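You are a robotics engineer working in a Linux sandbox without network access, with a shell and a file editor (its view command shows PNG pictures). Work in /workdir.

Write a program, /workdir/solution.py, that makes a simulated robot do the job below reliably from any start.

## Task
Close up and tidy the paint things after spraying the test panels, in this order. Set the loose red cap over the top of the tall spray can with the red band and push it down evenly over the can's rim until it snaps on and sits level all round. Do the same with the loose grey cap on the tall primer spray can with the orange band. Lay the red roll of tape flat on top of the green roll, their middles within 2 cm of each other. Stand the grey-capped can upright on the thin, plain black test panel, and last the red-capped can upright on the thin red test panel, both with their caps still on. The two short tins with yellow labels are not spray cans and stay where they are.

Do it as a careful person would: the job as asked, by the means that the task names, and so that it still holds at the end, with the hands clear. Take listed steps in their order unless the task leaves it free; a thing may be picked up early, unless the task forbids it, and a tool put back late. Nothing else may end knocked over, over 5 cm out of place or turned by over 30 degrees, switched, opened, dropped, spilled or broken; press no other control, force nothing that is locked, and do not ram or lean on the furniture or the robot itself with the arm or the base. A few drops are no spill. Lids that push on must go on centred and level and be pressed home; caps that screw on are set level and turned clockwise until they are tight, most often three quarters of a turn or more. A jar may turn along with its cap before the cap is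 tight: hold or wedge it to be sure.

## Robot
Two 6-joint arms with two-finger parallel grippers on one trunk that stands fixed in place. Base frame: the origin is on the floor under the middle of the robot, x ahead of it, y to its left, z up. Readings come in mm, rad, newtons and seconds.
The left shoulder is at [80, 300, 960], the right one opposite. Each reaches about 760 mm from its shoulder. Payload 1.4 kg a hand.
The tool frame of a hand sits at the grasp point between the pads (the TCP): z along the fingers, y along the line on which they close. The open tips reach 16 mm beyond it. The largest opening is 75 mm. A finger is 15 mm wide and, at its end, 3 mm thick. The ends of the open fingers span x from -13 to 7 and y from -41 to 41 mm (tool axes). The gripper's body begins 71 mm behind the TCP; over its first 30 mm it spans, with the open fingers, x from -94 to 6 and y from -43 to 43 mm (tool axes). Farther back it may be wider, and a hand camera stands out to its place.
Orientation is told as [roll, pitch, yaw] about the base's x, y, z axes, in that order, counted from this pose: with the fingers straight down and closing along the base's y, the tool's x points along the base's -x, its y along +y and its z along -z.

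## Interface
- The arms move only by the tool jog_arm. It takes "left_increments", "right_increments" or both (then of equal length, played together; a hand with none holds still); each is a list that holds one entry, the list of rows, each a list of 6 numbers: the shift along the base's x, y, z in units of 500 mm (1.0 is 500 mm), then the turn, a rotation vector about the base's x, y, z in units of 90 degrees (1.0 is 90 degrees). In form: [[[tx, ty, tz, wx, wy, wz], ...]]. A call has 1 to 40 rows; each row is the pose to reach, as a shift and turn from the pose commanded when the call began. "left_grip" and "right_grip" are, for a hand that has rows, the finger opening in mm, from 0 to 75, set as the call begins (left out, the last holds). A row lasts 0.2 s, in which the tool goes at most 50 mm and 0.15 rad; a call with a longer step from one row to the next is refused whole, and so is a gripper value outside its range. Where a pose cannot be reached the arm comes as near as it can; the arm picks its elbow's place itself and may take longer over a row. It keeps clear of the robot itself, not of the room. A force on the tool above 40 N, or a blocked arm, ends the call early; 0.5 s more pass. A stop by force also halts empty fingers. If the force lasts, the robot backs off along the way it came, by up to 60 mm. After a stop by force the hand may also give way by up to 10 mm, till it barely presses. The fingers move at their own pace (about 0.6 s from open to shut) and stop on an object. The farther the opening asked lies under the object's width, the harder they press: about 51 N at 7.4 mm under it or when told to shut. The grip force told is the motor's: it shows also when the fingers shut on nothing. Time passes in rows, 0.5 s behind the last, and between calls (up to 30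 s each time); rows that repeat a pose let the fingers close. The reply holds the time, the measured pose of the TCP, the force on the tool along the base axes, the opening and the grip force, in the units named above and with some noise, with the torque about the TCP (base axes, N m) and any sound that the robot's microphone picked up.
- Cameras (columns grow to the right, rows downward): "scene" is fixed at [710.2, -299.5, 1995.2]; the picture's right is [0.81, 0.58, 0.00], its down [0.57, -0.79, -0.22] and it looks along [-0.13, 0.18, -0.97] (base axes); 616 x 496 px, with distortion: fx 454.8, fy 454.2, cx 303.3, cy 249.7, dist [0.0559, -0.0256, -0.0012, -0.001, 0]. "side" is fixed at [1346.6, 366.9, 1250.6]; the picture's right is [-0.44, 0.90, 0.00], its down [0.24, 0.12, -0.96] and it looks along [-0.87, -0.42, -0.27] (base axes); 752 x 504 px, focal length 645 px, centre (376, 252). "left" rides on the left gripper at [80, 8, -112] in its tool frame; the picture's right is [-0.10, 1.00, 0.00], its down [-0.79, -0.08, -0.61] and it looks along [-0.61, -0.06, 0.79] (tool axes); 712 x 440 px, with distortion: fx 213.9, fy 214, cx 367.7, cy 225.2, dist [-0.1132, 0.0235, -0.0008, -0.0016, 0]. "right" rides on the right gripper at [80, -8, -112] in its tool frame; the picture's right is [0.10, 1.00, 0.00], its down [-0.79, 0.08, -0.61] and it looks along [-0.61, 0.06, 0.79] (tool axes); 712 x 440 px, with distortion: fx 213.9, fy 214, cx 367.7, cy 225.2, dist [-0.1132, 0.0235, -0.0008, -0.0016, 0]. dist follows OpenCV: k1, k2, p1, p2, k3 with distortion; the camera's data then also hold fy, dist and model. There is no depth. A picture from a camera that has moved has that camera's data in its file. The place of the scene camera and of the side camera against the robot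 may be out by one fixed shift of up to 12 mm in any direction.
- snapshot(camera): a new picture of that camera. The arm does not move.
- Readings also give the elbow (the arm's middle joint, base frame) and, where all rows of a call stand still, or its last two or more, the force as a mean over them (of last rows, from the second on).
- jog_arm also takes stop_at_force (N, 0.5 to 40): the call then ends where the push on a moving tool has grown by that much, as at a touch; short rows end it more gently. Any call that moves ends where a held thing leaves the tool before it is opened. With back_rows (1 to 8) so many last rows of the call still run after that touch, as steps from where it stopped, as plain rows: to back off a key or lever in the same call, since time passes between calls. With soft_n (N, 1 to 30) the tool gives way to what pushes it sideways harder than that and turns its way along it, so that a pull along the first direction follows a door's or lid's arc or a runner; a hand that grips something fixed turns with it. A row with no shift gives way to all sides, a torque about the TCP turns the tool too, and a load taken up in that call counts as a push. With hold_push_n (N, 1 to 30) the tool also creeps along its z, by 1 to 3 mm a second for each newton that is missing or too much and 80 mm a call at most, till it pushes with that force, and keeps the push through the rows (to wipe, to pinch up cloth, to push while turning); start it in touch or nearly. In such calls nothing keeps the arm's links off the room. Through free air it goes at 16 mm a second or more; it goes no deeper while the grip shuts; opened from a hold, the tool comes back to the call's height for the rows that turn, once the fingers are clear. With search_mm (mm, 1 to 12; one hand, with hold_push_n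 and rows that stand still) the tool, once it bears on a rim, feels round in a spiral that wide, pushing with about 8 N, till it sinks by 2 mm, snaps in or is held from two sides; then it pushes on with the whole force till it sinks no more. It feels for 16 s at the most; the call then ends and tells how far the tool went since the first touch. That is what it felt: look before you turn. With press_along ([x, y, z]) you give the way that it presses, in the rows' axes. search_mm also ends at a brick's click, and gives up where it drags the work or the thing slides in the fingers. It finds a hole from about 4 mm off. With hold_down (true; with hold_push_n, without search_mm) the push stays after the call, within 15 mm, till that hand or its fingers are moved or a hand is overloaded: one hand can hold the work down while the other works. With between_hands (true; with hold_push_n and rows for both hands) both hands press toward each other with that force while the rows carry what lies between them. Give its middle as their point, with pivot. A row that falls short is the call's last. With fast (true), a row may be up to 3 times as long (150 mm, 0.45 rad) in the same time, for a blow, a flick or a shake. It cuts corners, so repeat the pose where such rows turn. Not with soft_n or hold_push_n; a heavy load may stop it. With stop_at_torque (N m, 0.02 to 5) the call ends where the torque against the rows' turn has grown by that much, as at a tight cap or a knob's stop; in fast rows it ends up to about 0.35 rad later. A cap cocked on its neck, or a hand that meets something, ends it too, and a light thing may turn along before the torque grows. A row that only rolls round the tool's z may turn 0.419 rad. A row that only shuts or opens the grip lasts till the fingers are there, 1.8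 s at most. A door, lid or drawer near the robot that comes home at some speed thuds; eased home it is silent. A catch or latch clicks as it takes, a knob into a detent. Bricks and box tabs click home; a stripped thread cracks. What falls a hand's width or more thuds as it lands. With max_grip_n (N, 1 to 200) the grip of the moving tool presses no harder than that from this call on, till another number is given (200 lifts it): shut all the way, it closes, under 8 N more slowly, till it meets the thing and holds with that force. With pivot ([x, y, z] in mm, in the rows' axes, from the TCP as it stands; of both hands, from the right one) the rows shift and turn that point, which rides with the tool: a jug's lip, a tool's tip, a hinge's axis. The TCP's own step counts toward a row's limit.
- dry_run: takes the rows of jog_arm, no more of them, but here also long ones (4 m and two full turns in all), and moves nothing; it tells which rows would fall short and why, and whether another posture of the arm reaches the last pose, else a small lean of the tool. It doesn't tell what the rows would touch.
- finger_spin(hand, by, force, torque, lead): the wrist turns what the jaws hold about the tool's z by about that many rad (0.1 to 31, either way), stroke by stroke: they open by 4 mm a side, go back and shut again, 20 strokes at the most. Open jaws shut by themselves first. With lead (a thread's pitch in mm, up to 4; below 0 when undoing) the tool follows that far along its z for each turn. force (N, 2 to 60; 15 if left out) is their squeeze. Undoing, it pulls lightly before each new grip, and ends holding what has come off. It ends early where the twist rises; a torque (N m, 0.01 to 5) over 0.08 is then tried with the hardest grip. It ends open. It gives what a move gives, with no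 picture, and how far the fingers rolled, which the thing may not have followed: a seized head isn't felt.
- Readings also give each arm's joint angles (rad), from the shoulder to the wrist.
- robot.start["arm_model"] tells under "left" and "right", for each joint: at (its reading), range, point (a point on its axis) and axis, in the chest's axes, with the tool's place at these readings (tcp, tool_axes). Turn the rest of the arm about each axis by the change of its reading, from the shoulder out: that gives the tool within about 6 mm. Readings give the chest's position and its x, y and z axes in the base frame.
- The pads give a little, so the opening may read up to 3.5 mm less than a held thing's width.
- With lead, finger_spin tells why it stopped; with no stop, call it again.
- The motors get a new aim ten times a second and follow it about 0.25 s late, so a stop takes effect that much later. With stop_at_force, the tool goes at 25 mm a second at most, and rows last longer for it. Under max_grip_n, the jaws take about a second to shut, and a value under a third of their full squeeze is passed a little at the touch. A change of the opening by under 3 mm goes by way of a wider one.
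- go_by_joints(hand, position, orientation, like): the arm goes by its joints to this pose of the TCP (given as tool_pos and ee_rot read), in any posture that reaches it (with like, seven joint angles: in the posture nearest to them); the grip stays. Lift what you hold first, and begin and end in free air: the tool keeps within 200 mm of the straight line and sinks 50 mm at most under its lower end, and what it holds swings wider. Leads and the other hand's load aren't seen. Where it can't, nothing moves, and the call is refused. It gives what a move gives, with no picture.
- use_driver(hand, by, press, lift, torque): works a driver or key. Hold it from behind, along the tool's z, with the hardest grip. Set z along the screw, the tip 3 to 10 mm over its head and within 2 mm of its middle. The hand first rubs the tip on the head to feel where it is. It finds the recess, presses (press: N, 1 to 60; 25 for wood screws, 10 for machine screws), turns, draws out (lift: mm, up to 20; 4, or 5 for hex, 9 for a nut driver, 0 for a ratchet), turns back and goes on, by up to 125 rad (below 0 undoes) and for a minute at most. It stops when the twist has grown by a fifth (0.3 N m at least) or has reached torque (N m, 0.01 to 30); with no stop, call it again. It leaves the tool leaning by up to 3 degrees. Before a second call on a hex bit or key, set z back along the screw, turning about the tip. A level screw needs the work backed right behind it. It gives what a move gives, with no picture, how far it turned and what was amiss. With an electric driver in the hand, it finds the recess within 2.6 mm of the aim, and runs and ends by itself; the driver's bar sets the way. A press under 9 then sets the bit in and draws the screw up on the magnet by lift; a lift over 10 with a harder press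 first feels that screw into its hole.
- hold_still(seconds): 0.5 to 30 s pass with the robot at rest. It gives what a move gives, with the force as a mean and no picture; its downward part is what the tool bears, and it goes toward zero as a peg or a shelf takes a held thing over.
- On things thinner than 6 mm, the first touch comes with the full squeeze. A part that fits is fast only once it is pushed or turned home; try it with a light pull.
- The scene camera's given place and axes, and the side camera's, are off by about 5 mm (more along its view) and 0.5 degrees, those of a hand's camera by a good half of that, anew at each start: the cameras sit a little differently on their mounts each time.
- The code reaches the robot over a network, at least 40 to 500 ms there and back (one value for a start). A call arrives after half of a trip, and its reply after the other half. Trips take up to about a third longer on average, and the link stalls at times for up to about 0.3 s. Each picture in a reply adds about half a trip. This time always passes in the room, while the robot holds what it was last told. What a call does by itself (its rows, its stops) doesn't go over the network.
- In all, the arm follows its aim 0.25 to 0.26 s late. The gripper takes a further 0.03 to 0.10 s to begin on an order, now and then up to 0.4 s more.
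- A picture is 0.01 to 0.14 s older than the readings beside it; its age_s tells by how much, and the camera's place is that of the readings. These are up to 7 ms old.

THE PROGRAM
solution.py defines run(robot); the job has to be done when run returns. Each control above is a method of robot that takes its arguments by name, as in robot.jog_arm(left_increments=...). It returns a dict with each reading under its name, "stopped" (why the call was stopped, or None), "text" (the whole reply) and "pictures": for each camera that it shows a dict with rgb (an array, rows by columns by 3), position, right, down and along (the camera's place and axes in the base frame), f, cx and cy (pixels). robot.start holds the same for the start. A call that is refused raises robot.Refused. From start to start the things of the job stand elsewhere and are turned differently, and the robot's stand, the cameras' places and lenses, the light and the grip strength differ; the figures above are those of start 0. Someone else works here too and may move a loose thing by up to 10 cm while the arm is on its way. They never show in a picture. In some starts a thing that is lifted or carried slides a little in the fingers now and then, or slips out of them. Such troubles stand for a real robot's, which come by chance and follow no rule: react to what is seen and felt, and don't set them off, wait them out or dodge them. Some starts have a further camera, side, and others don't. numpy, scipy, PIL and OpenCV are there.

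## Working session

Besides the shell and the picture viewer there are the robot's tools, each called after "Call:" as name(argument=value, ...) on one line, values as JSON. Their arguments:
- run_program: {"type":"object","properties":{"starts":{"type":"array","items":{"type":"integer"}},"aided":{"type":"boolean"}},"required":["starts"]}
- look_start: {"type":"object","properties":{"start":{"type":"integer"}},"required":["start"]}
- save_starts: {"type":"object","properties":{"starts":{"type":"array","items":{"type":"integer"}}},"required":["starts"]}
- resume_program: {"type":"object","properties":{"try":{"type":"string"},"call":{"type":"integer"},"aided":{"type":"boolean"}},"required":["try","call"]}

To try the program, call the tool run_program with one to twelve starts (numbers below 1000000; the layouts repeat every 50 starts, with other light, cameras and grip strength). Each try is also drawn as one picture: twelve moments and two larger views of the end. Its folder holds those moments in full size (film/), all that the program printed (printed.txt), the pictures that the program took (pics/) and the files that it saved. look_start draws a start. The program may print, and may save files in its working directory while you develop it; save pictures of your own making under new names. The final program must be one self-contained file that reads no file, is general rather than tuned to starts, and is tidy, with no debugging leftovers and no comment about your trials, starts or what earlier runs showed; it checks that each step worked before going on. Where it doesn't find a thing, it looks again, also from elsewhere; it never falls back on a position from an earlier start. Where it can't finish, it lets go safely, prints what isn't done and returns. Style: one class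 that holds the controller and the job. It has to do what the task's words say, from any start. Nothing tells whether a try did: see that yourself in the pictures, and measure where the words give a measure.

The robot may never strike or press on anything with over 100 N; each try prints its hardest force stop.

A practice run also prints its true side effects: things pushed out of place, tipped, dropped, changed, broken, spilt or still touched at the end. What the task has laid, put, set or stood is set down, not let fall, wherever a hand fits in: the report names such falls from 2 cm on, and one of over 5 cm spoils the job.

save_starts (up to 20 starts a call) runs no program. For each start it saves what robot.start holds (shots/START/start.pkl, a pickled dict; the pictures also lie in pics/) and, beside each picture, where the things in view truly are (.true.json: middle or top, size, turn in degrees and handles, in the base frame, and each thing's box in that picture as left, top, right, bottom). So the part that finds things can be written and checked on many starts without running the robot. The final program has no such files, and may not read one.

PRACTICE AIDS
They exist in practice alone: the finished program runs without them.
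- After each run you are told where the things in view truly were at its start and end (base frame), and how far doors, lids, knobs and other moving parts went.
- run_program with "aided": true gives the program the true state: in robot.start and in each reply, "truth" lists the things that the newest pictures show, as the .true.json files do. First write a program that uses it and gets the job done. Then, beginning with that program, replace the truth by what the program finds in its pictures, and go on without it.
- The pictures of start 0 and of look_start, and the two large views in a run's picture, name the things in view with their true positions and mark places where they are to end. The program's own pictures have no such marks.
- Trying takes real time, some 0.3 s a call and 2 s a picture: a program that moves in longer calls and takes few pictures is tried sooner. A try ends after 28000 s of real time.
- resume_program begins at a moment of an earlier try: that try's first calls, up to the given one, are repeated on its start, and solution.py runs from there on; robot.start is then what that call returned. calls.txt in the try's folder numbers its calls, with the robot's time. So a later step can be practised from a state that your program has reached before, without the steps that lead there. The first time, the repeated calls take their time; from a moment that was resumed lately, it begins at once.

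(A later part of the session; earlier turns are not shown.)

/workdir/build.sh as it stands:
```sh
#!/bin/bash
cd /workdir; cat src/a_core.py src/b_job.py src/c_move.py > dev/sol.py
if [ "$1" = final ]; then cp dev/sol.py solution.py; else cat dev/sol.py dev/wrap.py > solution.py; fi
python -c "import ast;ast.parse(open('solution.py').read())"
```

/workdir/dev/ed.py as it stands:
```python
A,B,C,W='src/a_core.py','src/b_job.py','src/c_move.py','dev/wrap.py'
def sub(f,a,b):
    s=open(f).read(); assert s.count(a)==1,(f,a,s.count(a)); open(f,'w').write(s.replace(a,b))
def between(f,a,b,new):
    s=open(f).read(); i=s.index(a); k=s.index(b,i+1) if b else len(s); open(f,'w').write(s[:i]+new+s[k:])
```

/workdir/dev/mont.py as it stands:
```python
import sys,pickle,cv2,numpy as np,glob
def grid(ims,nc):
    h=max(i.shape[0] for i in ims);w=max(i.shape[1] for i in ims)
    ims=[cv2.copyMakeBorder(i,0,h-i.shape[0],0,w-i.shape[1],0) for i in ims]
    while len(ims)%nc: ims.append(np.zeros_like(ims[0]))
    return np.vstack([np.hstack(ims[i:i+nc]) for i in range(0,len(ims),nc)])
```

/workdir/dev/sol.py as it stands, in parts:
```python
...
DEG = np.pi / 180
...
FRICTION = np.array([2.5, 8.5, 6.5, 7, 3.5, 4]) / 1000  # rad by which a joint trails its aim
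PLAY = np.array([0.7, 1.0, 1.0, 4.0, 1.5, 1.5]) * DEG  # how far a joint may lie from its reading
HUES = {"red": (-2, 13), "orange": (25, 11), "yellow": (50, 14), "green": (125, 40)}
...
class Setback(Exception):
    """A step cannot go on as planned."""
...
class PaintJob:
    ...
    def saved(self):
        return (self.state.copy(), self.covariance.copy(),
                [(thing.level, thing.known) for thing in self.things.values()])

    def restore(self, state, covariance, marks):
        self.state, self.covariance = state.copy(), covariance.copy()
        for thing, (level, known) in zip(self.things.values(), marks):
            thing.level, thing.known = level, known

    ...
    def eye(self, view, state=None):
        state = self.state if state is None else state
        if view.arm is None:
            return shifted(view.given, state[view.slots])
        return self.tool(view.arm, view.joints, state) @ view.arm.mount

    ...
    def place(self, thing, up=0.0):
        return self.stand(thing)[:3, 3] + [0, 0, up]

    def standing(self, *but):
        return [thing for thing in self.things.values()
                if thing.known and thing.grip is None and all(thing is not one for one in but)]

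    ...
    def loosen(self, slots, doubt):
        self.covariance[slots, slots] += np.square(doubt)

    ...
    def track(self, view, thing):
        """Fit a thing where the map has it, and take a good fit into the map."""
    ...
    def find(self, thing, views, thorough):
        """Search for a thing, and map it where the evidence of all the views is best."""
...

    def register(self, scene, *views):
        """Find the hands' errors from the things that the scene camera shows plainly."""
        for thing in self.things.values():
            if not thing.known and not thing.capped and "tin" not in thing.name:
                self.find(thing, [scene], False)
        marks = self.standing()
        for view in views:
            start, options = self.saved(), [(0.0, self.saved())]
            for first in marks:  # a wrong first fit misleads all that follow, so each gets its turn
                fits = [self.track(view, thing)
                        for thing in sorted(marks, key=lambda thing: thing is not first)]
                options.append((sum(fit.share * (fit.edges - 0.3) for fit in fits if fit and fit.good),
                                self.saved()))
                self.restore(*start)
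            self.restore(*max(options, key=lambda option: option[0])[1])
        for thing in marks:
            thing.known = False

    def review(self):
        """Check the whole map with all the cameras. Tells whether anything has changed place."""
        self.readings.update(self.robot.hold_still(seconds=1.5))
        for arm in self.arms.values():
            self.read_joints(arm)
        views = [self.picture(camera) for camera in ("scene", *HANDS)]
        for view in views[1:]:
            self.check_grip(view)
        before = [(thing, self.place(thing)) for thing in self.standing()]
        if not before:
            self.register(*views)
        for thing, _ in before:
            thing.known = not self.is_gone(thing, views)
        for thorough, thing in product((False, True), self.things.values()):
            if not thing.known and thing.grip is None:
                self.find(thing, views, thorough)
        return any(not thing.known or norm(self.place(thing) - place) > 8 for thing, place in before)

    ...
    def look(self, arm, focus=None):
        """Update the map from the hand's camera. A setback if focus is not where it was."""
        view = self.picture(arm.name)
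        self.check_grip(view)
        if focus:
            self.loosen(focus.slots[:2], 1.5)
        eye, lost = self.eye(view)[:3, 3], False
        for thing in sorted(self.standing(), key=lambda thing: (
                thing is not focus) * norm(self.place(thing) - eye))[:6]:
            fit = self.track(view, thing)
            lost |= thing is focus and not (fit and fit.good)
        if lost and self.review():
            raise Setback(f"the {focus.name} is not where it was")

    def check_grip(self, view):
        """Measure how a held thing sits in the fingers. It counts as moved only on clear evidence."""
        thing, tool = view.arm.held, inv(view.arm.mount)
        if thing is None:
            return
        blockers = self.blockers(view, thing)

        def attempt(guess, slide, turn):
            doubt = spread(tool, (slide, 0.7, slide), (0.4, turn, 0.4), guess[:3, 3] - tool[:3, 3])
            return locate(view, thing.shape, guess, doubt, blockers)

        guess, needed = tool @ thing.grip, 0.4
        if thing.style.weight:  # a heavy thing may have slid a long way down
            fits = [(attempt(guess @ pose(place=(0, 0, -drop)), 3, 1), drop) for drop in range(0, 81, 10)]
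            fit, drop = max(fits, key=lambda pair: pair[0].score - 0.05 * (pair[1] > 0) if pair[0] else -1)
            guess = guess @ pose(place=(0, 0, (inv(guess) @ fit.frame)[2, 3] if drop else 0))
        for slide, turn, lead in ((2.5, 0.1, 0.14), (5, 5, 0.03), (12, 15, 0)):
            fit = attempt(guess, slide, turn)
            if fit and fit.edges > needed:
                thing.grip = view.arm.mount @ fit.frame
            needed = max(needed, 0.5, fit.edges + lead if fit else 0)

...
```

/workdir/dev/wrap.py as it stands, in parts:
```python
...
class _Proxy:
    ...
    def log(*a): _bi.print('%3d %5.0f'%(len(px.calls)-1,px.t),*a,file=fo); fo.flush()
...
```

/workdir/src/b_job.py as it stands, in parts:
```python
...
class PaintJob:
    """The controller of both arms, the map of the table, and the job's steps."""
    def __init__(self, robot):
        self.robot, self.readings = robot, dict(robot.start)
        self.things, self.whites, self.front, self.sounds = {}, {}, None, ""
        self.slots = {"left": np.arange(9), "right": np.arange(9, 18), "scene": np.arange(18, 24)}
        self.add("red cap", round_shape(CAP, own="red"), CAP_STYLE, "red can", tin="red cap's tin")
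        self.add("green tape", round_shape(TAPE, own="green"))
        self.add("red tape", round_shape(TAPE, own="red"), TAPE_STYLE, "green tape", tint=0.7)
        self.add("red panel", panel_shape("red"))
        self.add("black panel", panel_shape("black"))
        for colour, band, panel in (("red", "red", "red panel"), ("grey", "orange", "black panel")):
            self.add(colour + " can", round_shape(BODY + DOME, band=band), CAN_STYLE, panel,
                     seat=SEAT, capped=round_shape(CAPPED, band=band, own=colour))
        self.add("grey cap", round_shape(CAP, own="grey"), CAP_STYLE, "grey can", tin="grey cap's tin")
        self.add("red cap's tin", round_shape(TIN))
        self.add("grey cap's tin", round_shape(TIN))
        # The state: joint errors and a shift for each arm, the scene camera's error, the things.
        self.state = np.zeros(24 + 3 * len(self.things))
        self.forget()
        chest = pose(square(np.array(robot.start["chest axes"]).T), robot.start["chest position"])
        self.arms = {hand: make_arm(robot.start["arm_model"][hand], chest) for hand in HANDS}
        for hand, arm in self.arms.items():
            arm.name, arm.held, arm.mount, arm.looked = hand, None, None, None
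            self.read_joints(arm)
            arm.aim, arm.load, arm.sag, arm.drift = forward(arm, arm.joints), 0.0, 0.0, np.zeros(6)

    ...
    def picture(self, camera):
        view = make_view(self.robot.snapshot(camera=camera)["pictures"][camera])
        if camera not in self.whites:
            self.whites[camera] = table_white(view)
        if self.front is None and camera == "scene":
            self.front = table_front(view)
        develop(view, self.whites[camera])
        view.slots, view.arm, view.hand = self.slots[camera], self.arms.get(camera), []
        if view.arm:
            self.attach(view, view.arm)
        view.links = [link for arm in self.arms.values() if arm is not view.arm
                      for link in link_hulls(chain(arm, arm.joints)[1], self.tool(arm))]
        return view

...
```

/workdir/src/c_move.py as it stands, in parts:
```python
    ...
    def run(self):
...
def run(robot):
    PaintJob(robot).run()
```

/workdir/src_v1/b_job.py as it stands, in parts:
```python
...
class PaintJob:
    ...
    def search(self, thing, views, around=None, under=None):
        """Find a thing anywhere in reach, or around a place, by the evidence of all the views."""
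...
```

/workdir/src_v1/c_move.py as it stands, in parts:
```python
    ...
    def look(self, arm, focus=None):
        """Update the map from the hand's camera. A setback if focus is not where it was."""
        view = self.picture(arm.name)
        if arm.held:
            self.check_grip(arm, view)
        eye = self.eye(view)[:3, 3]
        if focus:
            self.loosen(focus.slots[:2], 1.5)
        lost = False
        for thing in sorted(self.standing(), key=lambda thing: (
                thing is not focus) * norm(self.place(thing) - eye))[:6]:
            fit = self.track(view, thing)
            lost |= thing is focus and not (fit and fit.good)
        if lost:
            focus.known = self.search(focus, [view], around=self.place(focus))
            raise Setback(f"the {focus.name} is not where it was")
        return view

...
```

```bash
cd /workdir && awk '$1>=36 && $1<=92' runs/025_start36/log.txt | grep -E "PIC right|grey cap |FIND|SAY|REVIEW|JAWS|PLAN" | sed 's/  */ /g' | cut -c1-130 | head -70; grep -E "FIND grey cap|REGIS" runs/025_start36/log.txt | head -3
```

```text
 38 110 JAWS 75 74.9 [ 647.2 48.4 1025.5]
 40 112 PLAN grey cap 10.9 right pitch 20 heading 61 cpu 2.3
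 43 129 grey cap s ok e0.82 c0.71 s0.2 h0.9 err [-8.6 -6.3] 
 44 129 PIC right tool [ 613.8 -313.9 1009. ] pitch 20.2 dq [ 0.2 -3.9 0.2 -1.2 0.2 0.4] w 74.8
 44 129 grey cap r -- e0.23 c0.86 s1.2 h1.0 err [-8.6 -6.3] 
 48 134 PIC right tool [ 613.8 -314. 1009. ] pitch 20.2 dq [ 0.2 -3.9 0.2 -1.2 0.2 0.4] w 74.8
 48 134 grey cap s ok e0.81 c0.70 s0.1 h0.9 err [-8. -5.6] 
 48 134 grey cap r ok e0.46 c0.69 s3.1 h1.0 err [-6.6 -5.5] 
 48 134 REVIEW False
 52 143 PIC right tool [ 634. -278. 984.6] pitch 20.4 dq [ 1.1 -2.4 0.1 -1.3 1.6 0.7] w 74.8
 52 143 grey cap r ok e0.49 c0.74 s1.1 h0.9 err [-6.1 -5.2] 
 56 149 PIC right tool [ 650.7 -248.8 963.4] pitch 20.3 dq [ 1. -2.3 0.1 -1.3 1.5 0.5] w 74.8
 56 149 grey cap r -- e0.48 c0.37 s2.3 h0.7 err [-6.1 -5.2] 
 60 152 PIC right tool [ 651.5 -248.7 963.1] pitch 20.1 dq [ 1. -2.3 0.1 -1.3 1.5 0.5] w 74.8
 60 152 grey cap r -- e0.47 c0.49 s1.9 h0.7 err [-6.2 -5.2] 
 60 152 FIND grey cap's tin False 0.40 [ 670.7 -220.6 850. ] [ 0.7 -0.6] cpu 4.2
 60 152 FIND grey cap's tin False 0.20 [ 670.7 -220.6 850. ] [ 0.7 -0.6] cpu 7.9
 60 152 REVIEW True
 60 152 SAY Setback: the grey cap is not where it was.
 64 171 PIC right tool [ 651.3 -248.1 961.3] pitch 20.2 dq [ 1. -2.3 0.1 -1.3 1.5 0.5] w 74.8
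 64 171 grey cap r -- e0.45 c0.55 s3.1 h0.9 err [-6.2 -5.2] 
 64 171 FIND grey cap's tin False 0.40 [ 670.7 -220.6 850. ] [ 0.7 -0.6] cpu 4.0
 64 171 FIND grey cap's tin False 0.20 [ 670.7 -220.6 850. ] [ 0.7 -0.6] cpu 6.7
 64 171 REVIEW False
 64 171 PLAN grey cap 11.1 right pitch 20 heading 61 cpu 2.9
 66 194 grey cap s ok e0.82 c0.71 s0.2 h1.0 err [-6.7 -5.4] 
 67 194 PIC right tool [ 614.6 -314.3 1009.3] pitch 20.4 dq [ 1. -2.3 0.1 -1.3 1.5 0.5] w 74.8
 67 194 grey cap r ok e0.45 c0.71 s1.0 h1.0 err [-5.9 -5.2] 
 70 200 PIC right tool [ 635.5 -277.8 987.7] pitch 19.8 dq [ 1. -2.2 0.2 -1.3 1.6 0.3] w 74.8
 70 200 grey cap r ok e0.48 c0.67 s0.8 h1.0 err [-5.4 -5.1] 
 75 207 PIC right tool [ 650.3 -249.4 958.7] pitch 20.3 dq [ 1. -2.3 0.1 -1.3 1.6 0.3] w 74.8
 75 207 grey cap r -- e0.44 c0.56 s2.5 h1.0 err [-5.4 -5.1] 
 79 210 PIC right tool [ 650.5 -249.4 959.3] pitch 20.3 dq [ 1. -2.3 0.1 -1.3 1.6 0.3] w 74.8
 79 210 grey cap r ok e0.48 c0.64 s3.4 h0.9 err [ 1.9 -4.9] 
 79 210 FIND grey cap's tin False 0.40 [ 671.1 -220.4 850. ] [ 1.1 -0.4] cpu 4.1
 79 210 FIND grey cap's tin False 0.20 [ 671.1 -220.4 850. ] [ 1.1 -0.4] cpu 7.1
 79 210 REVIEW False
 82 227 PIC right tool [ 659.1 -249.4 961.2] pitch 19.8 dq [ 1. -2.4 0.4 -1.6 1.5 0.3] w 74.8
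 82 227 grey cap r -- e0.45 c0.47 s1.3 h1.0 err [ 1.9 -4.9] 
 86 230 PIC right tool [ 659.1 -249.3 960.9] pitch 19.8 dq [ 1. -2.4 0.4 -1.6 1.5 0.3] w 74.8
 86 230 grey cap r -- e0.44 c0.54 s1.3 h1.0 err [ 1.9 -4.9] 
 86 230 FIND grey cap's tin False 0.40 [ 671.1 -220.4 850. ] [ 1.1 -0.4] cpu 4.1
 86 230 FIND grey cap's tin False 0.20 [ 671.1 -220.4 850. ] [ 1.1 -0.4] cpu 6.9
 86 230 REVIEW False
 88 249 JAWS 0 64.0 [ 673.4 -224.6 950.7]
 90 251 PIC right tool [ 671.5 -225.1 968.4] pitch 20.7 dq [ 1. -2.4 0.4 -1.6 1.5 0.3] w 64.0
 90 251 HELD grey cap e0.16 c0.44 s0.0 h0.9 grip [3.1 0. 0. ] [-53.9 0. -19.5] tilt [1.8 0. ] err (array([ 1. , -6. , 1.5]), 2)
  6    16 FIND grey cap True 0.63 [ 657.1 -228.3  922. ] [-12.9  -8.3] cpu 2.1
  6    16 REGISTER [ 0.7 -0.9  0.1  0.6 -0.2 -1.5] [ 0.  -3.7 -0.  -1.2 -0.1  0. ] cpu 28.0
  6    16 FIND grey cap True 1.09 [ 661.2 -225.5  922. ] [-8.8 -5.5] cpu 4.5
```

```bash
cd /workdir && cat dev/ov.py | head -40; python dev/ov.py runs/025_start36 o36 70 75 90 2>&1 | tail -3
```

```text
"""overlay: python dev/ov.py RUNDIR out call call ... [--crop x0,y0,x1,y1] [--z 2]"""
import sys,pickle,cv2,numpy as np
sys.path.insert(0,'/workdir/dev')
import sol as S
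from mont import grid
def shape_of(name,h):
    k=name.split()[-1]
    if k=='cap': return S.round_shape(S.CAP,own='red')
    if k=='tin': return S.round_shape(S.TIN)
    if k=='tape': return S.round_shape(S.TAPE,own='red')
    if k=='panel': return S.panel_shape('red')
    return S.round_shape(S.BODY+S.DOME,band='red') if h<185 else S.round_shape(S.CAPPED,band='red',own='red')
def load(d):
    calls,frames=pickle.load(open(d+'/log.pkl','rb'))
    return calls,{f['call']:f for f in frames}
def pic(calls,n):
    p=dict(list(calls[n][2]['pictures'].values())[0]); p['rgb']=cv2.imdecode(p['rgb'],1); return p
def draw(calls,frames,n,z=2,crop=None,flip=True,marks=True,gain=1.0):
    p=pic(calls,n); v=S.make_view(p); im=cv2.resize(p['rgb'][...,::-1],None,fx=z,fy=z,interpolation=cv2.INTER_CUBIC)
    im=(255*(im/255.)**(1/gain)).astype(np.uint8)
    for name,h,fr,good in frames.get(n,{'fits':[]})['fits'] if marks else []:
        m=S.render(v,shape_of(name,h),fr,[],4)
        if m is not None:
            for x,y in m.pixels: cv2.circle(im,(int((x+.5)*z),int((y+.5)*z)),1,(0,255,0) if good else (255,0,255),-1)
    if crop: im=im[int(crop[1]*z):int(crop[3]*z),int(crop[0]*z):int(crop[2]*z)]
    if flip and list(calls[n][2]['pictures'])[0]!='scene': im=im[::-1,::-1]
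    im=np.ascontiguousarray(im); cv2.putText(im,str(n),(5,20),0,0.7,(0,255,255),2)
    return im
if __name__=='__main__':
    import argparse
    a=argparse.ArgumentParser(); a.add_argument('d'); a.add_argument('out'); a.add_argument('n',type=int,nargs='+'); a.add_argument('--crop'); a.add_argument('--z',type=float,default=1); a.add_argument('--c',type=int,default=2); a.add_argument('--raw',action='store_true'); a.add_argument('--g',type=float,default=1)
    a=a.parse_args(); calls,frames=load(a.d); crop=[int(x) for x in a.crop.split(',')] if a.crop else None
    ims=[draw(calls,frames,n,a.z,crop,marks=not a.raw,gain=a.g) for n in a.n]
    H=max(i.shape[0] for i in ims);W=max(i.shape[1] for i in ims)
    ims=[cv2.copyMakeBorder(i,0,H-i.shape[0],0,W-i.shape[1],0) for i in ims]
    while len(ims)%a.c: ims.append(0*ims[0])
    cv2.imwrite('/workdir/view/'+a.out+'.png',np.vstack([np.hstack(ims[i:i+a.c]) for i in range(0,len(ims),a.c)]))
```

```bash
cd /workdir && python dev/ov.py runs/025_start36 o36 70 75 --crop 200,0,560,330 --z 2 && ls view/o36.png
```

```text
view/o36.png
```

View /workdir/view/o36.png

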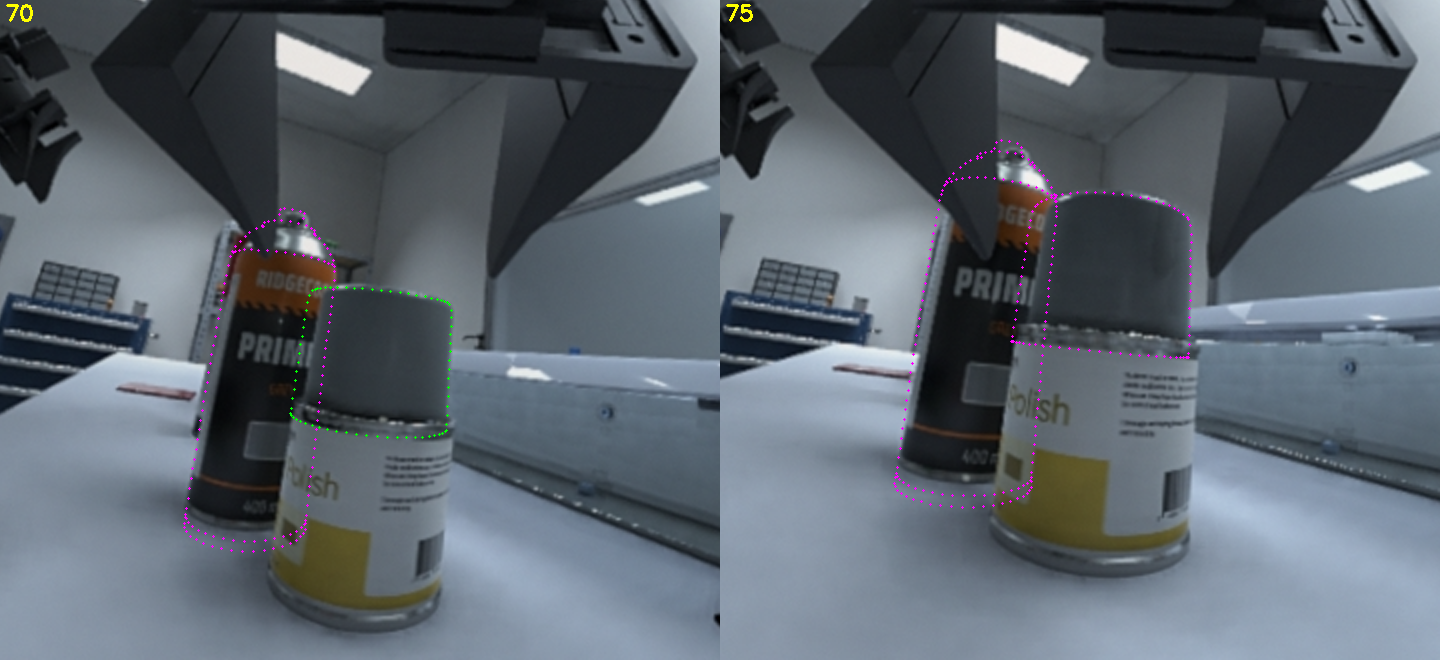

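```bash
cd /workdir && awk '($1>=44 && $1<=56)' runs/025_start36/log.txt | grep -E "PIC right| r (ok|--)" | sed 's/  */ /g' | cut -c1-130 | head -50;  awk '($1<=8)' runs/025_start36/log.txt | grep -E "PIC right|FIND" | sed 's/  */ /g' | cut -c1-130 | tail -12; cat dev/sv3.py | head -50
```

```text
 44 129 PIC right tool [ 613.8 -313.9 1009. ] pitch 20.2 dq [ 0.2 -3.9 0.2 -1.2 0.2 0.4] w 74.8
 44 129 grey cap r -- e0.23 c0.86 s1.2 h1.0 err [-8.6 -6.3] 
 44 129 grey cap's tin r -- e0.28 c0.92 s3.3 h0.9 err [-1.2 -1.8] 
 44 129 green tape r -- e0.19 c0.46 s3.1 h0.9 err [-3.5 -3.2] 
 44 129 grey can r -- e0.16 c0.91 s2.6 h0.7 err [-4.1 -5.3] 
 48 134 PIC right tool [ 613.8 -314. 1009. ] pitch 20.2 dq [ 0.2 -3.9 0.2 -1.2 0.2 0.4] w 74.8
 48 134 green tape r -- e0.19 c0.46 s3.1 h0.9 err [-3.5 -3.2] 
 48 134 red panel r ok e0.68 c0.49 s3.5 h0.9 err [ 1.1 -4.3] 
 48 134 red can r -- e0.29 c0.72 s2.9 h0.3 err [-1.9 -4.4] 
 48 134 grey can r -- e0.36 c0.97 s3.6 h0.7 err [-3.1 -4.3] 
 48 134 grey cap r ok e0.46 c0.69 s3.1 h1.0 err [-6.6 -5.5] 
 48 134 grey cap's tin r -- e0.25 c0.79 s2.5 h1.0 err [ 0.5 -0.6] 
 52 143 PIC right tool [ 634. -278. 984.6] pitch 20.4 dq [ 1.1 -2.4 0.1 -1.3 1.6 0.7] w 74.8
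 52 143 grey cap r ok e0.49 c0.74 s1.1 h0.9 err [-6.1 -5.2] 
 52 143 grey cap's tin r -- e0.22 c0.92 s2.0 h1.0 err [ 0.7 -0.6] 
 52 143 green tape r -- e0.22 c0.53 s2.9 h0.6 err [-1.8 -2.3] 
 52 143 grey can r -- e0.25 c0.87 s1.8 h0.6 err [-2. -4.] 
 56 149 PIC right tool [ 650.7 -248.8 963.4] pitch 20.3 dq [ 1. -2.3 0.1 -1.3 1.5 0.5] w 74.8
 56 149 grey cap r -- e0.48 c0.37 s2.3 h0.7 err [-6.1 -5.2] 
 56 149 grey cap's tin r -- e0.17 c0.83 s1.1 h1.0 err [ 0.7 -0.6] 
 56 149 green tape r -- e0.22 c0.55 s0.1 h0.4 err [-1.8 -2.3] 
 56 149 grey can r -- e0.28 c0.87 s2.1 h0.5 err [-2. -4.] 
 6 16 FIND red tape True 0.63 [ 539.8 -356.1 850. ] [-4.2 -7.1] cpu 1.1
 6 16 FIND red panel True 0.49 [577.6 297.8 850. ] [-8.4 -8.2] cpu 5.5
 6 16 FIND black panel False 0.40 [ 0. 0. 850.] None cpu 5.6
 6 16 FIND grey cap True 0.63 [ 657.1 -228.3 922. ] [-12.9 -8.3] cpu 2.1
 6 16 FIND red cap True 1.87 [665.5 194.9 922. ] [-4.5 -5.1] cpu 3.4
 6 16 FIND green tape True 1.56 [ 493.4 -198.1 850. ] [-2.6 -3.1] cpu 2.1
 6 16 FIND red tape True 1.49 [ 541.1 -351.9 850. ] [-2.9 -2.9] cpu 2.6
 6 16 FIND red panel True 1.55 [583.8 301.5 850. ] [-2.2 -4.5] cpu 6.1
 6 16 FIND black panel True 1.12 [ 700.9 -450.8 850. ] [-4.1 -3.8] cpu 5.9
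 6 16 FIND red can True 0.82 [648.3 49.6 850. ] [-3.7 -4.4] cpu 3.8
 6 16 FIND grey can True 0.83 [ 635. -137.8 850. ] [-3. -3.8] cpu 3.8
 6 16 FIND grey cap True 1.09 [ 661.2 -225.5 922. ] [-8.8 -5.5] cpu 4.5
"""offline review on logs"""
import sys; sys.path.insert(0,'dev')
from sv import *
Fake.hold_still=lambda s,seconds:{}
def one(d):
    fk=Fake(d); j=PaintJob(fk); t0=time.process_time(); f=j.find; M={}
    def g(t,v,l): M[t.name]=f(t,v,l)
    j.find=g; j.review(); out=d[5:]
    E={t.name:j.place(t)[:2]-fk.T[t.name.replace(" cap's","")]['centre'][:2] for t in j.things.values()}
    m=np.median(list(E.values()),0)
    for t in j.things.values(): out+=' |%s %.2f %2.0f L%.0f'%('' if t.known else 'MISS',M.get(t.name,0),norm(E[t.name]-m),t.level)
    return out+' front%.0f'%(j.front-fk.T['red tin']['centre'][0])+' cpu%.0f'%(time.process_time()-t0)
if __name__=='__main__':
    from multiprocessing import Pool
    for o in Pool(2).imap(one,sys.argv[1:] or DIRS()): print(o)
```

```bash
cd /workdir && grep -E "PIC right" runs/025_start36/log.txt | sed 's/  */ /g' | cut -c1-110 | awk 'NR%3==1' | tail -12; grep -E "PIC right" runs/025_start28/log.txt | sed 's/  */ /g' | cut -c1-110 | awk 'NR%2==0' | head -14; for r in runs/02[125]_*; do awk '/PIC (left|right)/{ if(n>0) print s/w, n, FILENAME, c; s=0;w=0;n=0; c=$1; h=1} /PIC scene/{ if(n>0) print s/w,n,FILENAME,c; n=0; s=0; w=0; h=0} h&&/ [lr] (ok|--) e/{ match($0,/ e-?[0-9.]+/); e=substr($0,RSTART+2,RLENGTH-2); match($0,/ h[0-9.]+/); k=substr($0,RSTART+2,RLENGTH-2)+0.01; s+=e*k; w+=k; n++}' $r/log.txt; done > /tmp/agree.txt; python - <<'E'
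import numpy as np
L=[l.split() for l in open('/tmp/agree.txt')]
v=np.array([float(l[0]) for l in L]); print(len(v),np.percentile(v,[0.5,1,2,5,10,25,50,75]).round(2))
from collections import Counter
print(Counter(l[2][5:-8] for l in L if float(l[0])<0.5))
E
```

```text
 95 266 PIC right tool [ 636.6 -136.6 1076.3] pitch 19.8 dq [ 0.8 -2.6 1. -2.2 1.6 0.1] w 64.0
102 278 PIC right tool [ 619.7 -140.1 1042. ] pitch 31.6 dq [ 0.3 -2.3 1.8 -3.5 0.7 0. ] w 64.0
118 317 PIC right tool [ 528.9 -349.5 925.2] pitch 65.0 dq [-0.2 -2.7 2.2 -4.1 -0.3 0. ] w 75.0
129 352 PIC right tool [ 480.9 -386.5 968.2] pitch 64.9 dq [-0.7 -2.9 3.4 -5.2 -0.5 -0.1] w 75.0
137 367 PIC right tool [ 513.2 -391.5 898. ] pitch 66.1 dq [-0.8 -2.8 3.3 -5.2 -0.6 -0.3] w 59.4
144 380 PIC right tool [ 498.2 -198.3 908.3] pitch 64.9 dq [-0.3 -2.6 3.1 -5.3 -0.5 -0. ] w 59.3
155 407 PIC right tool [ 559. -114.6 959.9] pitch 17.7 dq [-0. -2.2 2.2 -4.8 -0.2 -0.5] w 74.6
163 424 PIC right tool [ 606.2 -128.6 980.7] pitch 18.7 dq [ 0.1 -2. 2.6 -4.7 -0. -0.2] w 65.3
169 440 PIC right tool [ 576.5 -239.4 987.7] pitch 18.6 dq [ 0.1 -2. 2.6 -4.7 -0. -0.2] w 65.5
175 454 PIC right tool [ 573.7 -418.8 991.8] pitch 17.8 dq [ 0.1 -2. 2.6 -4.7 -0. -0.2] w 65.0
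181 464 PIC right tool [ 631.8 -433.6 989.2] pitch 18.0 dq [ 0.1 -2. 2.6 -4.6 -0. -0.2] w 65.0
187 483 PIC right tool [ 702.3 -448.7 969.4] pitch 17.7 dq [-0.2 -1.9 2.6 -4.9 0.2 -0.6] w 65.0
 47 137 PIC right tool [ 508. -238.2 1002.1] pitch 26.1 dq [-1.2 3.5 0.8 5.4 -2.6 -1.6] w 74.8
 51 145 PIC right tool [ 543.1 -235. 983.1] pitch 24.9 dq [-1.5 3.2 -0.5 6.3 -1.9 -1.5] w 74.8
 56 153 PIC right tool [ 570.4 -231.5 961.1] pitch 24.7 dq [-1.5 2.9 -1.2 7.6 -2.1 -1.2] w 74.8
 63 168 PIC right tool [ 515.1 -115.1 1085.4] pitch 24.2 dq [-1.7 2.8 -1.5 8.5 -2.1 -1.4] w 64.2
 68 179 PIC right tool [ 553.4 -97.8 1048.8] pitch 25.0 dq [-1.8 2.7 -1.5 9.1 -2.2 -1.4] w 64.1
 79 208 PIC right tool [ 468.3 -506.4 970.1] pitch 65.0 dq [-1.9 2.8 -1.4 9. -2.4 -1.5] w 74.7
 86 221 PIC right tool [ 491.1 -522.3 890.7] pitch 65.1 dq [-0.7 1.2 -0.5 9.3 -2.5 -1.3] w 74.7
 94 234 PIC right tool [ 492.9 -521.8 894.5] pitch 66.2 dq [-0.7 1.2 -0.5 9.5 -2.2 -1.2] w 59.1
 99 244 PIC right tool [ 489.7 -293.8 930.4] pitch 64.3 dq [-1.3 1.7 -0.6 9.2 -2.2 -1.3] w 59.0
109 264 PIC right tool [ 472. -294.3 949.2] pitch 65.9 dq [-1.3 1.7 -0.8 9.4 -2.4 -1.6] w 74.8
114 278 PIC right tool [ 472. -129.2 957.4] pitch 17.9 dq [-1.7 1.6 0. 9. -2. -0.8] w 74.8
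124 294 PIC right tool [ 538.3 -105.9 948.6] pitch 23.1 dq [-1.9 1.5 -0.1 8.7 -2.2 -1.5] w 65.3
134 317 PIC right tool [ 515.2 -112.5 949.7] pitch 32.3 dq [-2. 1.3 -0. 9.1 -3.1 -1.7] w 65.2
141 336 PIC right tool [ 484.3 -124.4 951.7] pitch 44.2 dq [-2. 1.4 -0.1 9.3 -3.2 -1.9] w 65.2
1529 [0.34 0.43 0.47 0.54 0.58 0.62 0.67 0.73]
Counter({'021_start21': 17, '025_start36': 8, '022_start22': 4, '021_start13': 3, '021_start15': 3, '021_start18': 3, '025_start38': 2, '021_start16': 1, '021_start19': 1, '021_start20': 1, '022_start25': 1, '022_start29': 1, '025_start29': 1, '025_start35': 1})
```

```bash
cd /workdir && python - <<'E'
import glob,re,numpy as np
np.set_printoptions(precision=2,suppress=True,linewidth=200)
L=[];F=[];S=[]
for d in sorted(glob.glob('runs/02[125]_*')):
    q={'left':[],'right':[]}
    for l in open(d+'/log.txt'):
        m=re.search(r'PIC (left|right) .*dq \[(.*)\]',l)
        if m: q[m[1]].append(np.array(m[2].split(),float))
    for h in q:
        if len(q[h])>12: L.append(q[h][-1]); F.append(q[h][1]); S.append(np.std(q[h][4:],0))
L,F=np.array(L),np.array(F)
print(len(L),'mean',L.mean(0),'sd',L.std(0),'max',abs(L).max(0)); print('first sd',F.std(0),'diff sd',(L-F).std(0),'max',abs(L-F).max(0)); print('within',np.mean(S,0)); print(np.corrcoef(L.T).round(1))
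E
grep -c . runs/021_start21/log.txt; grep -E "SAY" runs/021_start21/log.txt | head -3; grep -E " [lr] (ok|--)" runs/021_start21/log.txt | sed -n '20,34p' | sed 's/  */ /g'
```

```text
72 mean [-0.12 -0.28  0.35  0.49 -0.38 -0.02] sd [0.68 0.82 0.68 2.6  1.43 2.24] max [2.1 3.4 3.  9.1 3.6 6.5]
first sd [0.6  1.43 0.28 1.56 1.26 2.09] diff sd [0.57 1.   0.74 1.63 0.61 0.49] max [1.3 2.5 2.8 4.2 1.5 1.1]
within [0.16 0.2  0.23 0.3  0.25 0.21]
[[ 1.  -0.2 -0.  -0.3  0.3  0.1]
 [-0.2  1.  -0.7  0.6  0.   0.1]
 [-0.  -0.7  1.  -0.6 -0.1 -0.1]
 [-0.3  0.6 -0.6  1.  -0.  -0. ]
 [ 0.3  0.  -0.1 -0.   1.  -0.1]
 [ 0.1  0.1 -0.1 -0.  -0.1  1. ]]
639
  6    15 SAY Setback: the left arm has no free way.
 14    71 SAY Setback: the left arm has no free way.
 22   125 SAY Setback: the left arm has no free way.
 14 71 red cap r -- e0.38 c0.10 s1.6 h1.0 err [ 1.3 11.2] 
 14 71 green tape l ok e0.71 c0.66 s0.2 h1.0 err [ 2.4 13.8] 
 14 71 green tape r -- e0.03 c0.31 s2.7 h1.0 err [ 2.4 13.8] 
 14 71 red tape l ok e0.59 c0.91 s0.8 h1.0 err [ 3. 15.5] 
 14 71 red tape r -- e0.85 c0.97 s6.0 h1.0 err [ 3. 15.5] 
 14 71 red panel l ok e0.86 c0.96 s0.3 h1.0 err [ 2.3 11.3] 
 14 71 red panel r -- e0.02 c0.09 s0.6 h1.0 err [ 2.3 11.3] 
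 14 71 black panel l ok e0.74 c0.54 s0.4 h1.0 err [ 1.5 14.9] 
 14 71 black panel r -- e0.35 c0.56 s4.1 h1.0 err [ 1.5 14.9] 
 14 71 grey can l ok e0.56 c0.96 s0.8 h1.0 err [ 1.7 11.7] 
 14 71 grey can r -- e-0.08 c0.51 s0.5 h1.0 err [ 1.7 11.7] 
 14 71 grey cap l ok e0.47 c0.94 s0.3 h1.0 err [-13. 31.] 
 14 71 grey cap r ok e0.45 c0.97 s0.3 h0.9 err [-12.7 30.9] 
 14 71 red cap's tin l ok e0.59 c0.75 s0.9 h0.9 err [ 2.3 11.6] 
 14 71 red cap's tin r ok e0.61 c0.06 s1.0 h1.0 err [ 2.4 11.6] 
```

```bash
cd /workdir && cp -r src src_v5 && cat src_v4/a_core.py src_v4/b_job.py src_v4/c_move.py > dev/sol_v4.py && cat src_v5/a_core.py src_v5/b_job.py src_v5/c_move.py > dev/sol_v5.py && cat > dev/rep.py <<'E'
"""replay a logged run; dump the job's state before each look/review"""
import sys,pickle,copy,importlib,cv2,numpy as np
sys.path.insert(0,'/workdir/dev')
class End(BaseException): pass
class Replay:
    class Refused(Exception): pass
    def __init__(s,d):
        s.calls=pickle.load(open(d+'/log.pkl','rb'))[0]; s.i=0; s.start=s.calls[0][2]
    def reply(s,i):
        r=dict(s.calls[i][2]); r['pictures']={c:dict(p,rgb=cv2.imdecode(p['rgb'],1)) for c,p in r.get('pictures',{}).items()}; return r
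    def __getattr__(s,n):
        def f(**k):
            s.i+=1
            if s.i>=len(s.calls) or s.calls[s.i][0]!=n or (n=='snapshot' and s.calls[s.i][1]!=k): raise End
            return s.reply(s.i)
        return f
def dump(j):
    return copy.deepcopy(dict(state=j.state,cov=j.covariance,whites=j.whites,front=j.front,readings={k:v for k,v in j.readings.items() if k!='pictures'},
      things={n:(t.level,t.known,t.grip,t.shape is t.capped) for n,t in j.things.items()},
      arms={h:{k:(v.name if k=='held' and v else v) for k,v in vars(a).items()} for h,a in j.arms.items()}))
def load(j,D):
    D=copy.deepcopy(D); j.state,j.covariance,j.whites,j.front,j.readings=D['state'],D['cov'],D['whites'],D['front'],D['readings']
    for n in list(j.things):
        if n not in D['things']: del j.things[n]; continue
        t=j.things[n]; t.level,t.known,t.grip,c=D['things'][n]
        if c: t.shape,t.seat=t.capped,t.capped.height
    for h,a in j.arms.items():
        vars(a).update(D['arms'][h]); a.held=a.held and j.things[a.held]
def one(a):
    d,mod,res=a; S=importlib.import_module(mod); r=Replay(d); j=S.PaintJob(r); out=[]; S.print=lambda *a:None
    if res:
        for c in('red','grey'):
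            del j.things[c+' cap']; t=j.things[c+' can']; t.shape,t.seat=t.capped,t.capped.height
    for n in('look','review'):
        def g(*a,f=getattr(j,n),n=n):
            out.append(dict(kind=n,call=r.i+1,arm=a[0].name if a else None,focus=a[1].name if len(a)>1 and a[1] else None,job=dump(j))); return f(*a)
        setattr(j,n,g)
    try: j.run()
    except End: pass
    pickle.dump(out,open(d+'/states.pkl','wb')); return d,r.i,len(r.calls),len(out)
if __name__=='__main__':
    import glob; from multiprocessing import Pool
    jobs=[(d,sys.argv[1],False) for p in sys.argv[2:] for d in sorted(glob.glob(p))]
    for o in Pool(2).imap(one,jobs): print(o,flush=True)
E
export OMP_NUM_THREADS=1; (timeout 570 python dev/rep.py sol_v4 'runs/025_start3[3-6]' 'runs/025_start7*' > /tmp/rep.out 2>&1; cat /tmp/rep.out)
```

```text
('runs/025_start33', 186, 187, 45)
('runs/025_start34', 181, 182, 43)
('runs/025_start35', 178, 179, 44)
('runs/025_start36', 236, 237, 59)
('runs/025_start72', 177, 178, 44)
```

```bash
cd /workdir && export OMP_NUM_THREADS=1; cat > /tmp/r2.py <<'E'
import sys; sys.path.insert(0,'/workdir/dev')
from rep import *
print(one(('runs/033_start28','sol_v5',True)))
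E
(python dev/rep.py sol_v4 'runs/025_start3[7-9]' 'runs/025_start2*' > /tmp/rep2.out 2>&1 &) ; cat > /tmp/e.py <<'E'
from ed import *
between(B,'    def register(self','    def review(','''    def align(self, view, marks, anew=False):
        """Take what a hand's camera shows of these things into the map, and give their fits.
        If they fit badly, the arm's errors are sought anew."""
        start, options = self.saved(), []
        for first in (None, *marks):  # a wrong first fit misleads all that follow, so each gets its turn
            if first and not anew:
                self.loosen(view.slots[:6], KK * PLAY)
                self.loosen(first.slots[:2], 3)
            fits = {thing.name: self.track(view, thing)
                    for thing in sorted(marks, key=lambda thing: thing is not first)}
            seen = list(filter(None, fits.values()))
            merit = sum(fit.share * (fit.edges - 0.3) for fit in seen if fit.good)
            if not (first or anew) and sum(fit.share * (fit.edges - 0.5) for fit in seen) >= 0:
                return fits
            options.append((merit + 0.1 * (first is None), self.saved(), fits))
            self.restore(*start)
        _, best, fits = max(options, key=lambda option: option[0])
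        self.restore(*best)
        return fits

    def register(self, scene, *views):
        """Find the hands' errors from the things that the scene camera shows plainly."""
        for thing in self.things.values():
            if not thing.known and not thing.capped and "tin" not in thing.name:
                self.find(thing, [scene], False)
        marks = self.standing()
        for view in views:
            self.align(view, marks, anew=True)
        for thing in marks:
            thing.known = False

''')
between(B,'''        eye, lost = self.eye(view)''','    def check_grip','''        eye = self.eye(view)[:3, 3]
        nearest = sorted(self.standing(), key=lambda thing: (thing is not focus) * norm(self.place(thing) - eye))
        fits = self.align(view, nearest[:6])
        if focus and not (fits[focus.name] and fits[focus.name].good) and self.review():
            raise Setback(f"the {focus.name} is not where it was")

''')
sub(A,'PLAY = np.array([0.7, 1.0, 1.0, 4.0, 1.5, 1.5]) * DEG','KK = 0.7\nPLAY = np.array([0.7, 1.0, 1.0, 4.0, 1.5, 2.3]) * DEG')
E
PYTHONPATH=dev python /tmp/e.py; ./build.sh; cat > dev/al.py <<'E'
import sys; sys.path.insert(0,'/workdir/dev')
from rep import *
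import sol as S, time
np.set_printoptions(precision=1,suppress=True,linewidth=200)
_R={}
def setup(d,call):
    if d not in _R: _R[d]=Replay(d),pickle.load(open(d+'/states.pkl','rb'))
    r,st=_R[d]; x=next(x for x in st if x['call']==call); j=S.PaintJob(r); load(j,x['job']); r.i=call-1
    return j,x,r
def show(fits): return ' '.join('%s%s%.2f'%(''.join(w[:2] for w in n.split()),'+' if f.good else '-',f.edges) for n,f in fits.items() if f)
def test(d,call,kick=None):
    j,x,r=setup(d,call); arm=j.arms[x['arm']]; j.review=lambda:False; f=j.align; o={}
    if kick is not None: j.state[j.slots[arm.name][:6]]+=kick
    j.align=lambda *a:o.setdefault('f',f(*a)); t=time.process_time()
    j.look(arm,x['focus'] and j.things[x['focus']])
    return j,arm,x,o['f'],time.process_time()-t
if __name__=='__main__':
    for k in(0.4,0.7,1.0):
        S.KK=k
        for d,calls in(('runs/025_start36',(44,52,56,75,118)),('runs/033_start28',(9,15,21,29))):
            for c in calls:
                j,arm,x,f,t=test(d,c); print(k,d[5:],c,x['focus'],j.state[j.slots[arm.name][:6]]/S.DEG,show(f),'%.1fs'%t)
E
python /tmp/r2.py; python dev/al.py
```

```text
Still running in the background as job /tmp/bash_jobs.1000/222c9afbf80d (pid 8345).
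```

```bash
cat /tmp/rep2.out; cat /tmp/bash_jobs.1000/222c9afbf80d/stdout; ps aux | grep python | head
```

```text
('runs/025_start37', 174, 175, 44)
('runs/025_start38', 168, 169, 42)
('runs/025_start39', 176, 177, 42)
('runs/025_start23', 184, 185, 45)
agent     8384  0.0  0.0   4320  2668 ?        S    04:19   0:00 grep python
```

```bash
kill -- -$(cat /tmp/bash_jobs.1000/222c9afbf80d/pid); cd /workdir; ls -la --time-style=full-iso runs/03[0-3]*/calls.txt runs/02[6-9]*/calls.txt | awk '{print $7,$9}'; sed -i 's/if s.i>=len(s.calls) or/if s.i>=min(len(s.calls),getattr(Replay,"most",999)) or/' dev/rep.py; sed -i 's/^print/Replay.most=72; print/' /tmp/r2.py; export OMP_NUM_THREADS=1; python /tmp/r2.py; grep -c "def align" src/b_job.py; timeout 400 python dev/al.py
```

```text
00:00:00.000000000 runs/026_start28/calls.txt
00:00:00.000000000 runs/027_start28/calls.txt
00:00:00.000000000 runs/028_start28/calls.txt
00:00:00.000000000 runs/029_start28/calls.txt
00:00:00.000000000 runs/030_start28/calls.txt
00:00:00.000000000 runs/031_start28/calls.txt
00:00:00.000000000 runs/032_start28/calls.txt
00:00:00.000000000 runs/033_start28/calls.txt
('runs/033_start28', 72, 360, 15)
1
0.4 025_start36 44 grey cap [-0.8 -1.6  0.6 -0.5 -0.9 -3.5] grca+0.44 grca+0.60 grcati+0.58 grta+0.86 4.9s
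0.4 025_start36 52 grey cap [-0.3 -2.   0.6 -0.4  0.1 -3.4] grcati+0.65 grca+0.52 grta+0.84 grca+0.48 4.7s
0.4 025_start36 56 grey cap [-0.1 -2.   0.8 -0.4  0.1 -2.9] grta+0.83 grca-0.28 grcati+0.62 grca+0.50 4.6s
0.4 025_start36 75 grey cap [ 0.4 -1.7  0.7 -1.4  0.6 -1.6] grta+0.80 grca-0.37 grca-0.26 3.5s
0.4 025_start36 118 red tape [-0.5 -2.7  2.8 -4.6 -0.3 -0. ] reta--0.01 grta+0.86 grca+0.64 blpa+0.85 reca+0.74 0.9s
0.4 033_start28 9 grey can [-1.4  0.5  1.5  8.  -0.1 -0.5] recati+0.57 grca-0.42 reta-0.26 reca+0.42 4.7s
0.4 033_start28 15 grey can [-0.6  1.   0.7  9.9 -0.3 -0.7] grca+0.54 reta-0.40 grcati-0.27 reca-0.14 4.8s
0.4 033_start28 21 grey can [ 0.1  0.9  0.6  8.8 -1.4  0.5] grca-0.00 grcati-0.36 reca-0.21 4.3s
0.4 033_start28 29 grey can [-0.8  1.3  0.5  8.4 -2.2 -0.4] grca+0.65 grcati-0.00 reca-0.33 5.0s
0.7 025_start36 44 grey cap [-0.9 -1.9  1.1 -0.1 -1.  -4.2] grca+0.46 grca+0.61 grcati+0.59 grta+0.86 4.9s
0.7 025_start36 52 grey cap [-0.5 -2.   0.8 -0.3 -0.4 -3.4] grca+0.62 grcati+0.63 grta+0.87 grca+0.50 5.0s
0.7 025_start36 56 grey cap [-0.4 -2.1  0.8  0.3 -0.4 -3.7] grca+0.57 grcati+0.62 grta+0.85 grca+0.52 5.1s
0.7 025_start36 75 grey cap [-0.2 -2.5  0.7  1.   1.2 -3.7] grca+0.58 grta+0.75 grca-0.32 4.2s
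0.7 025_start36 118 red tape [-0.5 -2.7  2.8 -4.6 -0.3 -0. ] reta--0.01 grta+0.86 grca+0.64 blpa+0.85 reca+0.74 1.0s
0.7 033_start28 9 grey can [-1.1  1.5  0.3  8.1 -0.3 -1.3] recati+0.57 grca+0.44 reta-0.25 reca-0.36 5.3s
0.7 033_start28 15 grey can [-0.2  0.6  0.6  8.7 -1.3  0.4] grca-0.05 grcati+0.41 reca-0.12 5.2s
0.7 033_start28 21 grey can [-0.8  1.6  1.  11.6  0.4 -1.2] grca+0.51 grcati--0.03 reca-0.07 5.5s
0.7 033_start28 29 grey can [-0.8  1.3  0.5  8.4 -2.2 -0.4] grca+0.65 grcati-0.00 reca-0.33 5.2s
1.0 025_start36 44 grey cap [-0.8 -2.3  1.5  0.2 -0.7 -4.6] grca+0.47 grca+0.60 grcati+0.61 grta+0.85 4.8s
1.0 025_start36 52 grey cap [-0.6 -2.1  1.  -0.4 -0.5 -3.5] grca+0.65 grcati+0.64 grta+0.88 grca+0.50 5.0s
1.0 025_start36 56 grey cap [-0.5 -2.1  0.9  0.2 -0.7 -3.7] grca+0.65 grcati+0.61 grta+0.86 grca+0.54 5.1s
1.0 025_start36 75 grey cap [-0.3 -2.6  0.8  1.   1.3 -3.7] grca+0.63 grta+0.75 grca-0.34 3.8s
1.0 025_start36 118 red tape [-0.5 -2.7  2.8 -4.6 -0.3 -0. ] reta--0.01 grta+0.86 grca+0.64 blpa+0.85 reca+0.74 0.9s
1.0 033_start28 9 grey can [-1.1  2.8 -0.2  7.3 -0.6 -0.9] recati+0.58 grca+0.47 reta-0.27 reca-0.37 4.7s
1.0 033_start28 15 grey can [-0.2  0.6  0.6  8.7 -1.3  0.4] grca-0.05 grcati+0.41 reca-0.12 5.0s
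1.0 033_start28 21 grey can [-0.8  1.7  1.2 11.4  0.4 -1.2] grca+0.51 reta-0.26 grcati--0.11 reca-0.07 5.2s
1.0 033_start28 29 grey can [-0.8  1.3  0.5  8.4 -2.2 -0.4] grca+0.65 grcati-0.00 reca-0.33 4.9s
```

```bash
cd /workdir && python dev/ov.py runs/033_start28 o33 6 9 --z 1.2 && grep -E "^ *(4[5-9]|11[0-4]) " runs/025_start28/log.txt | grep -E " r (ok|--)" | sed 's/  */ /g' | head -14
```

```text
 47 137 grey cap r ok e0.72 c0.97 s1.4 h0.7 err [-11.8 -4.2] 
 47 137 grey cap's tin r ok e0.53 c0.70 s2.7 h1.0 err [-13. -5.5] 
 47 137 grey can r ok e0.61 c0.97 s3.3 h1.0 err [-11.4 -3.6] 
 47 137 black panel r ok e0.59 c0.41 s2.3 h0.8 err [-17. -4.3] 
 49 142 grey cap r ok e0.71 c0.97 s3.6 h0.9 err [-17.9 -7.8] 
 49 142 grey cap's tin r ok e0.52 c0.49 s0.7 h0.8 err [-13.6 -6.8] 
 49 142 grey can r ok e0.61 c0.96 s2.6 h0.9 err [-12.6 -4.5] 
 49 142 black panel r -- e0.36 c0.32 s1.6 h0.5 err [-18.3 -4.5] 
112 272 grey can r ok e0.69 c0.94 s2.6 h1.0 err [-18.7 -6.2] 
112 272 red tape r ok e0.75 c0.94 s2.2 h0.9 err [-22.2 -5.1] 
112 272 grey cap's tin r ok e0.62 c0.53 s0.8 h1.0 err [-20.7 -6.9] 
112 272 red can r ok e0.68 c0.98 s1.6 h0.6 err [-14.3 -6.8] 
114 278 grey can r ok e0.70 c0.95 s1.0 h1.0 err [-18.6 -5.1] 
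114 278 grey cap's tin r ok e0.65 c0.57 s1.0 h1.0 err [-20.9 -7.2] 
```

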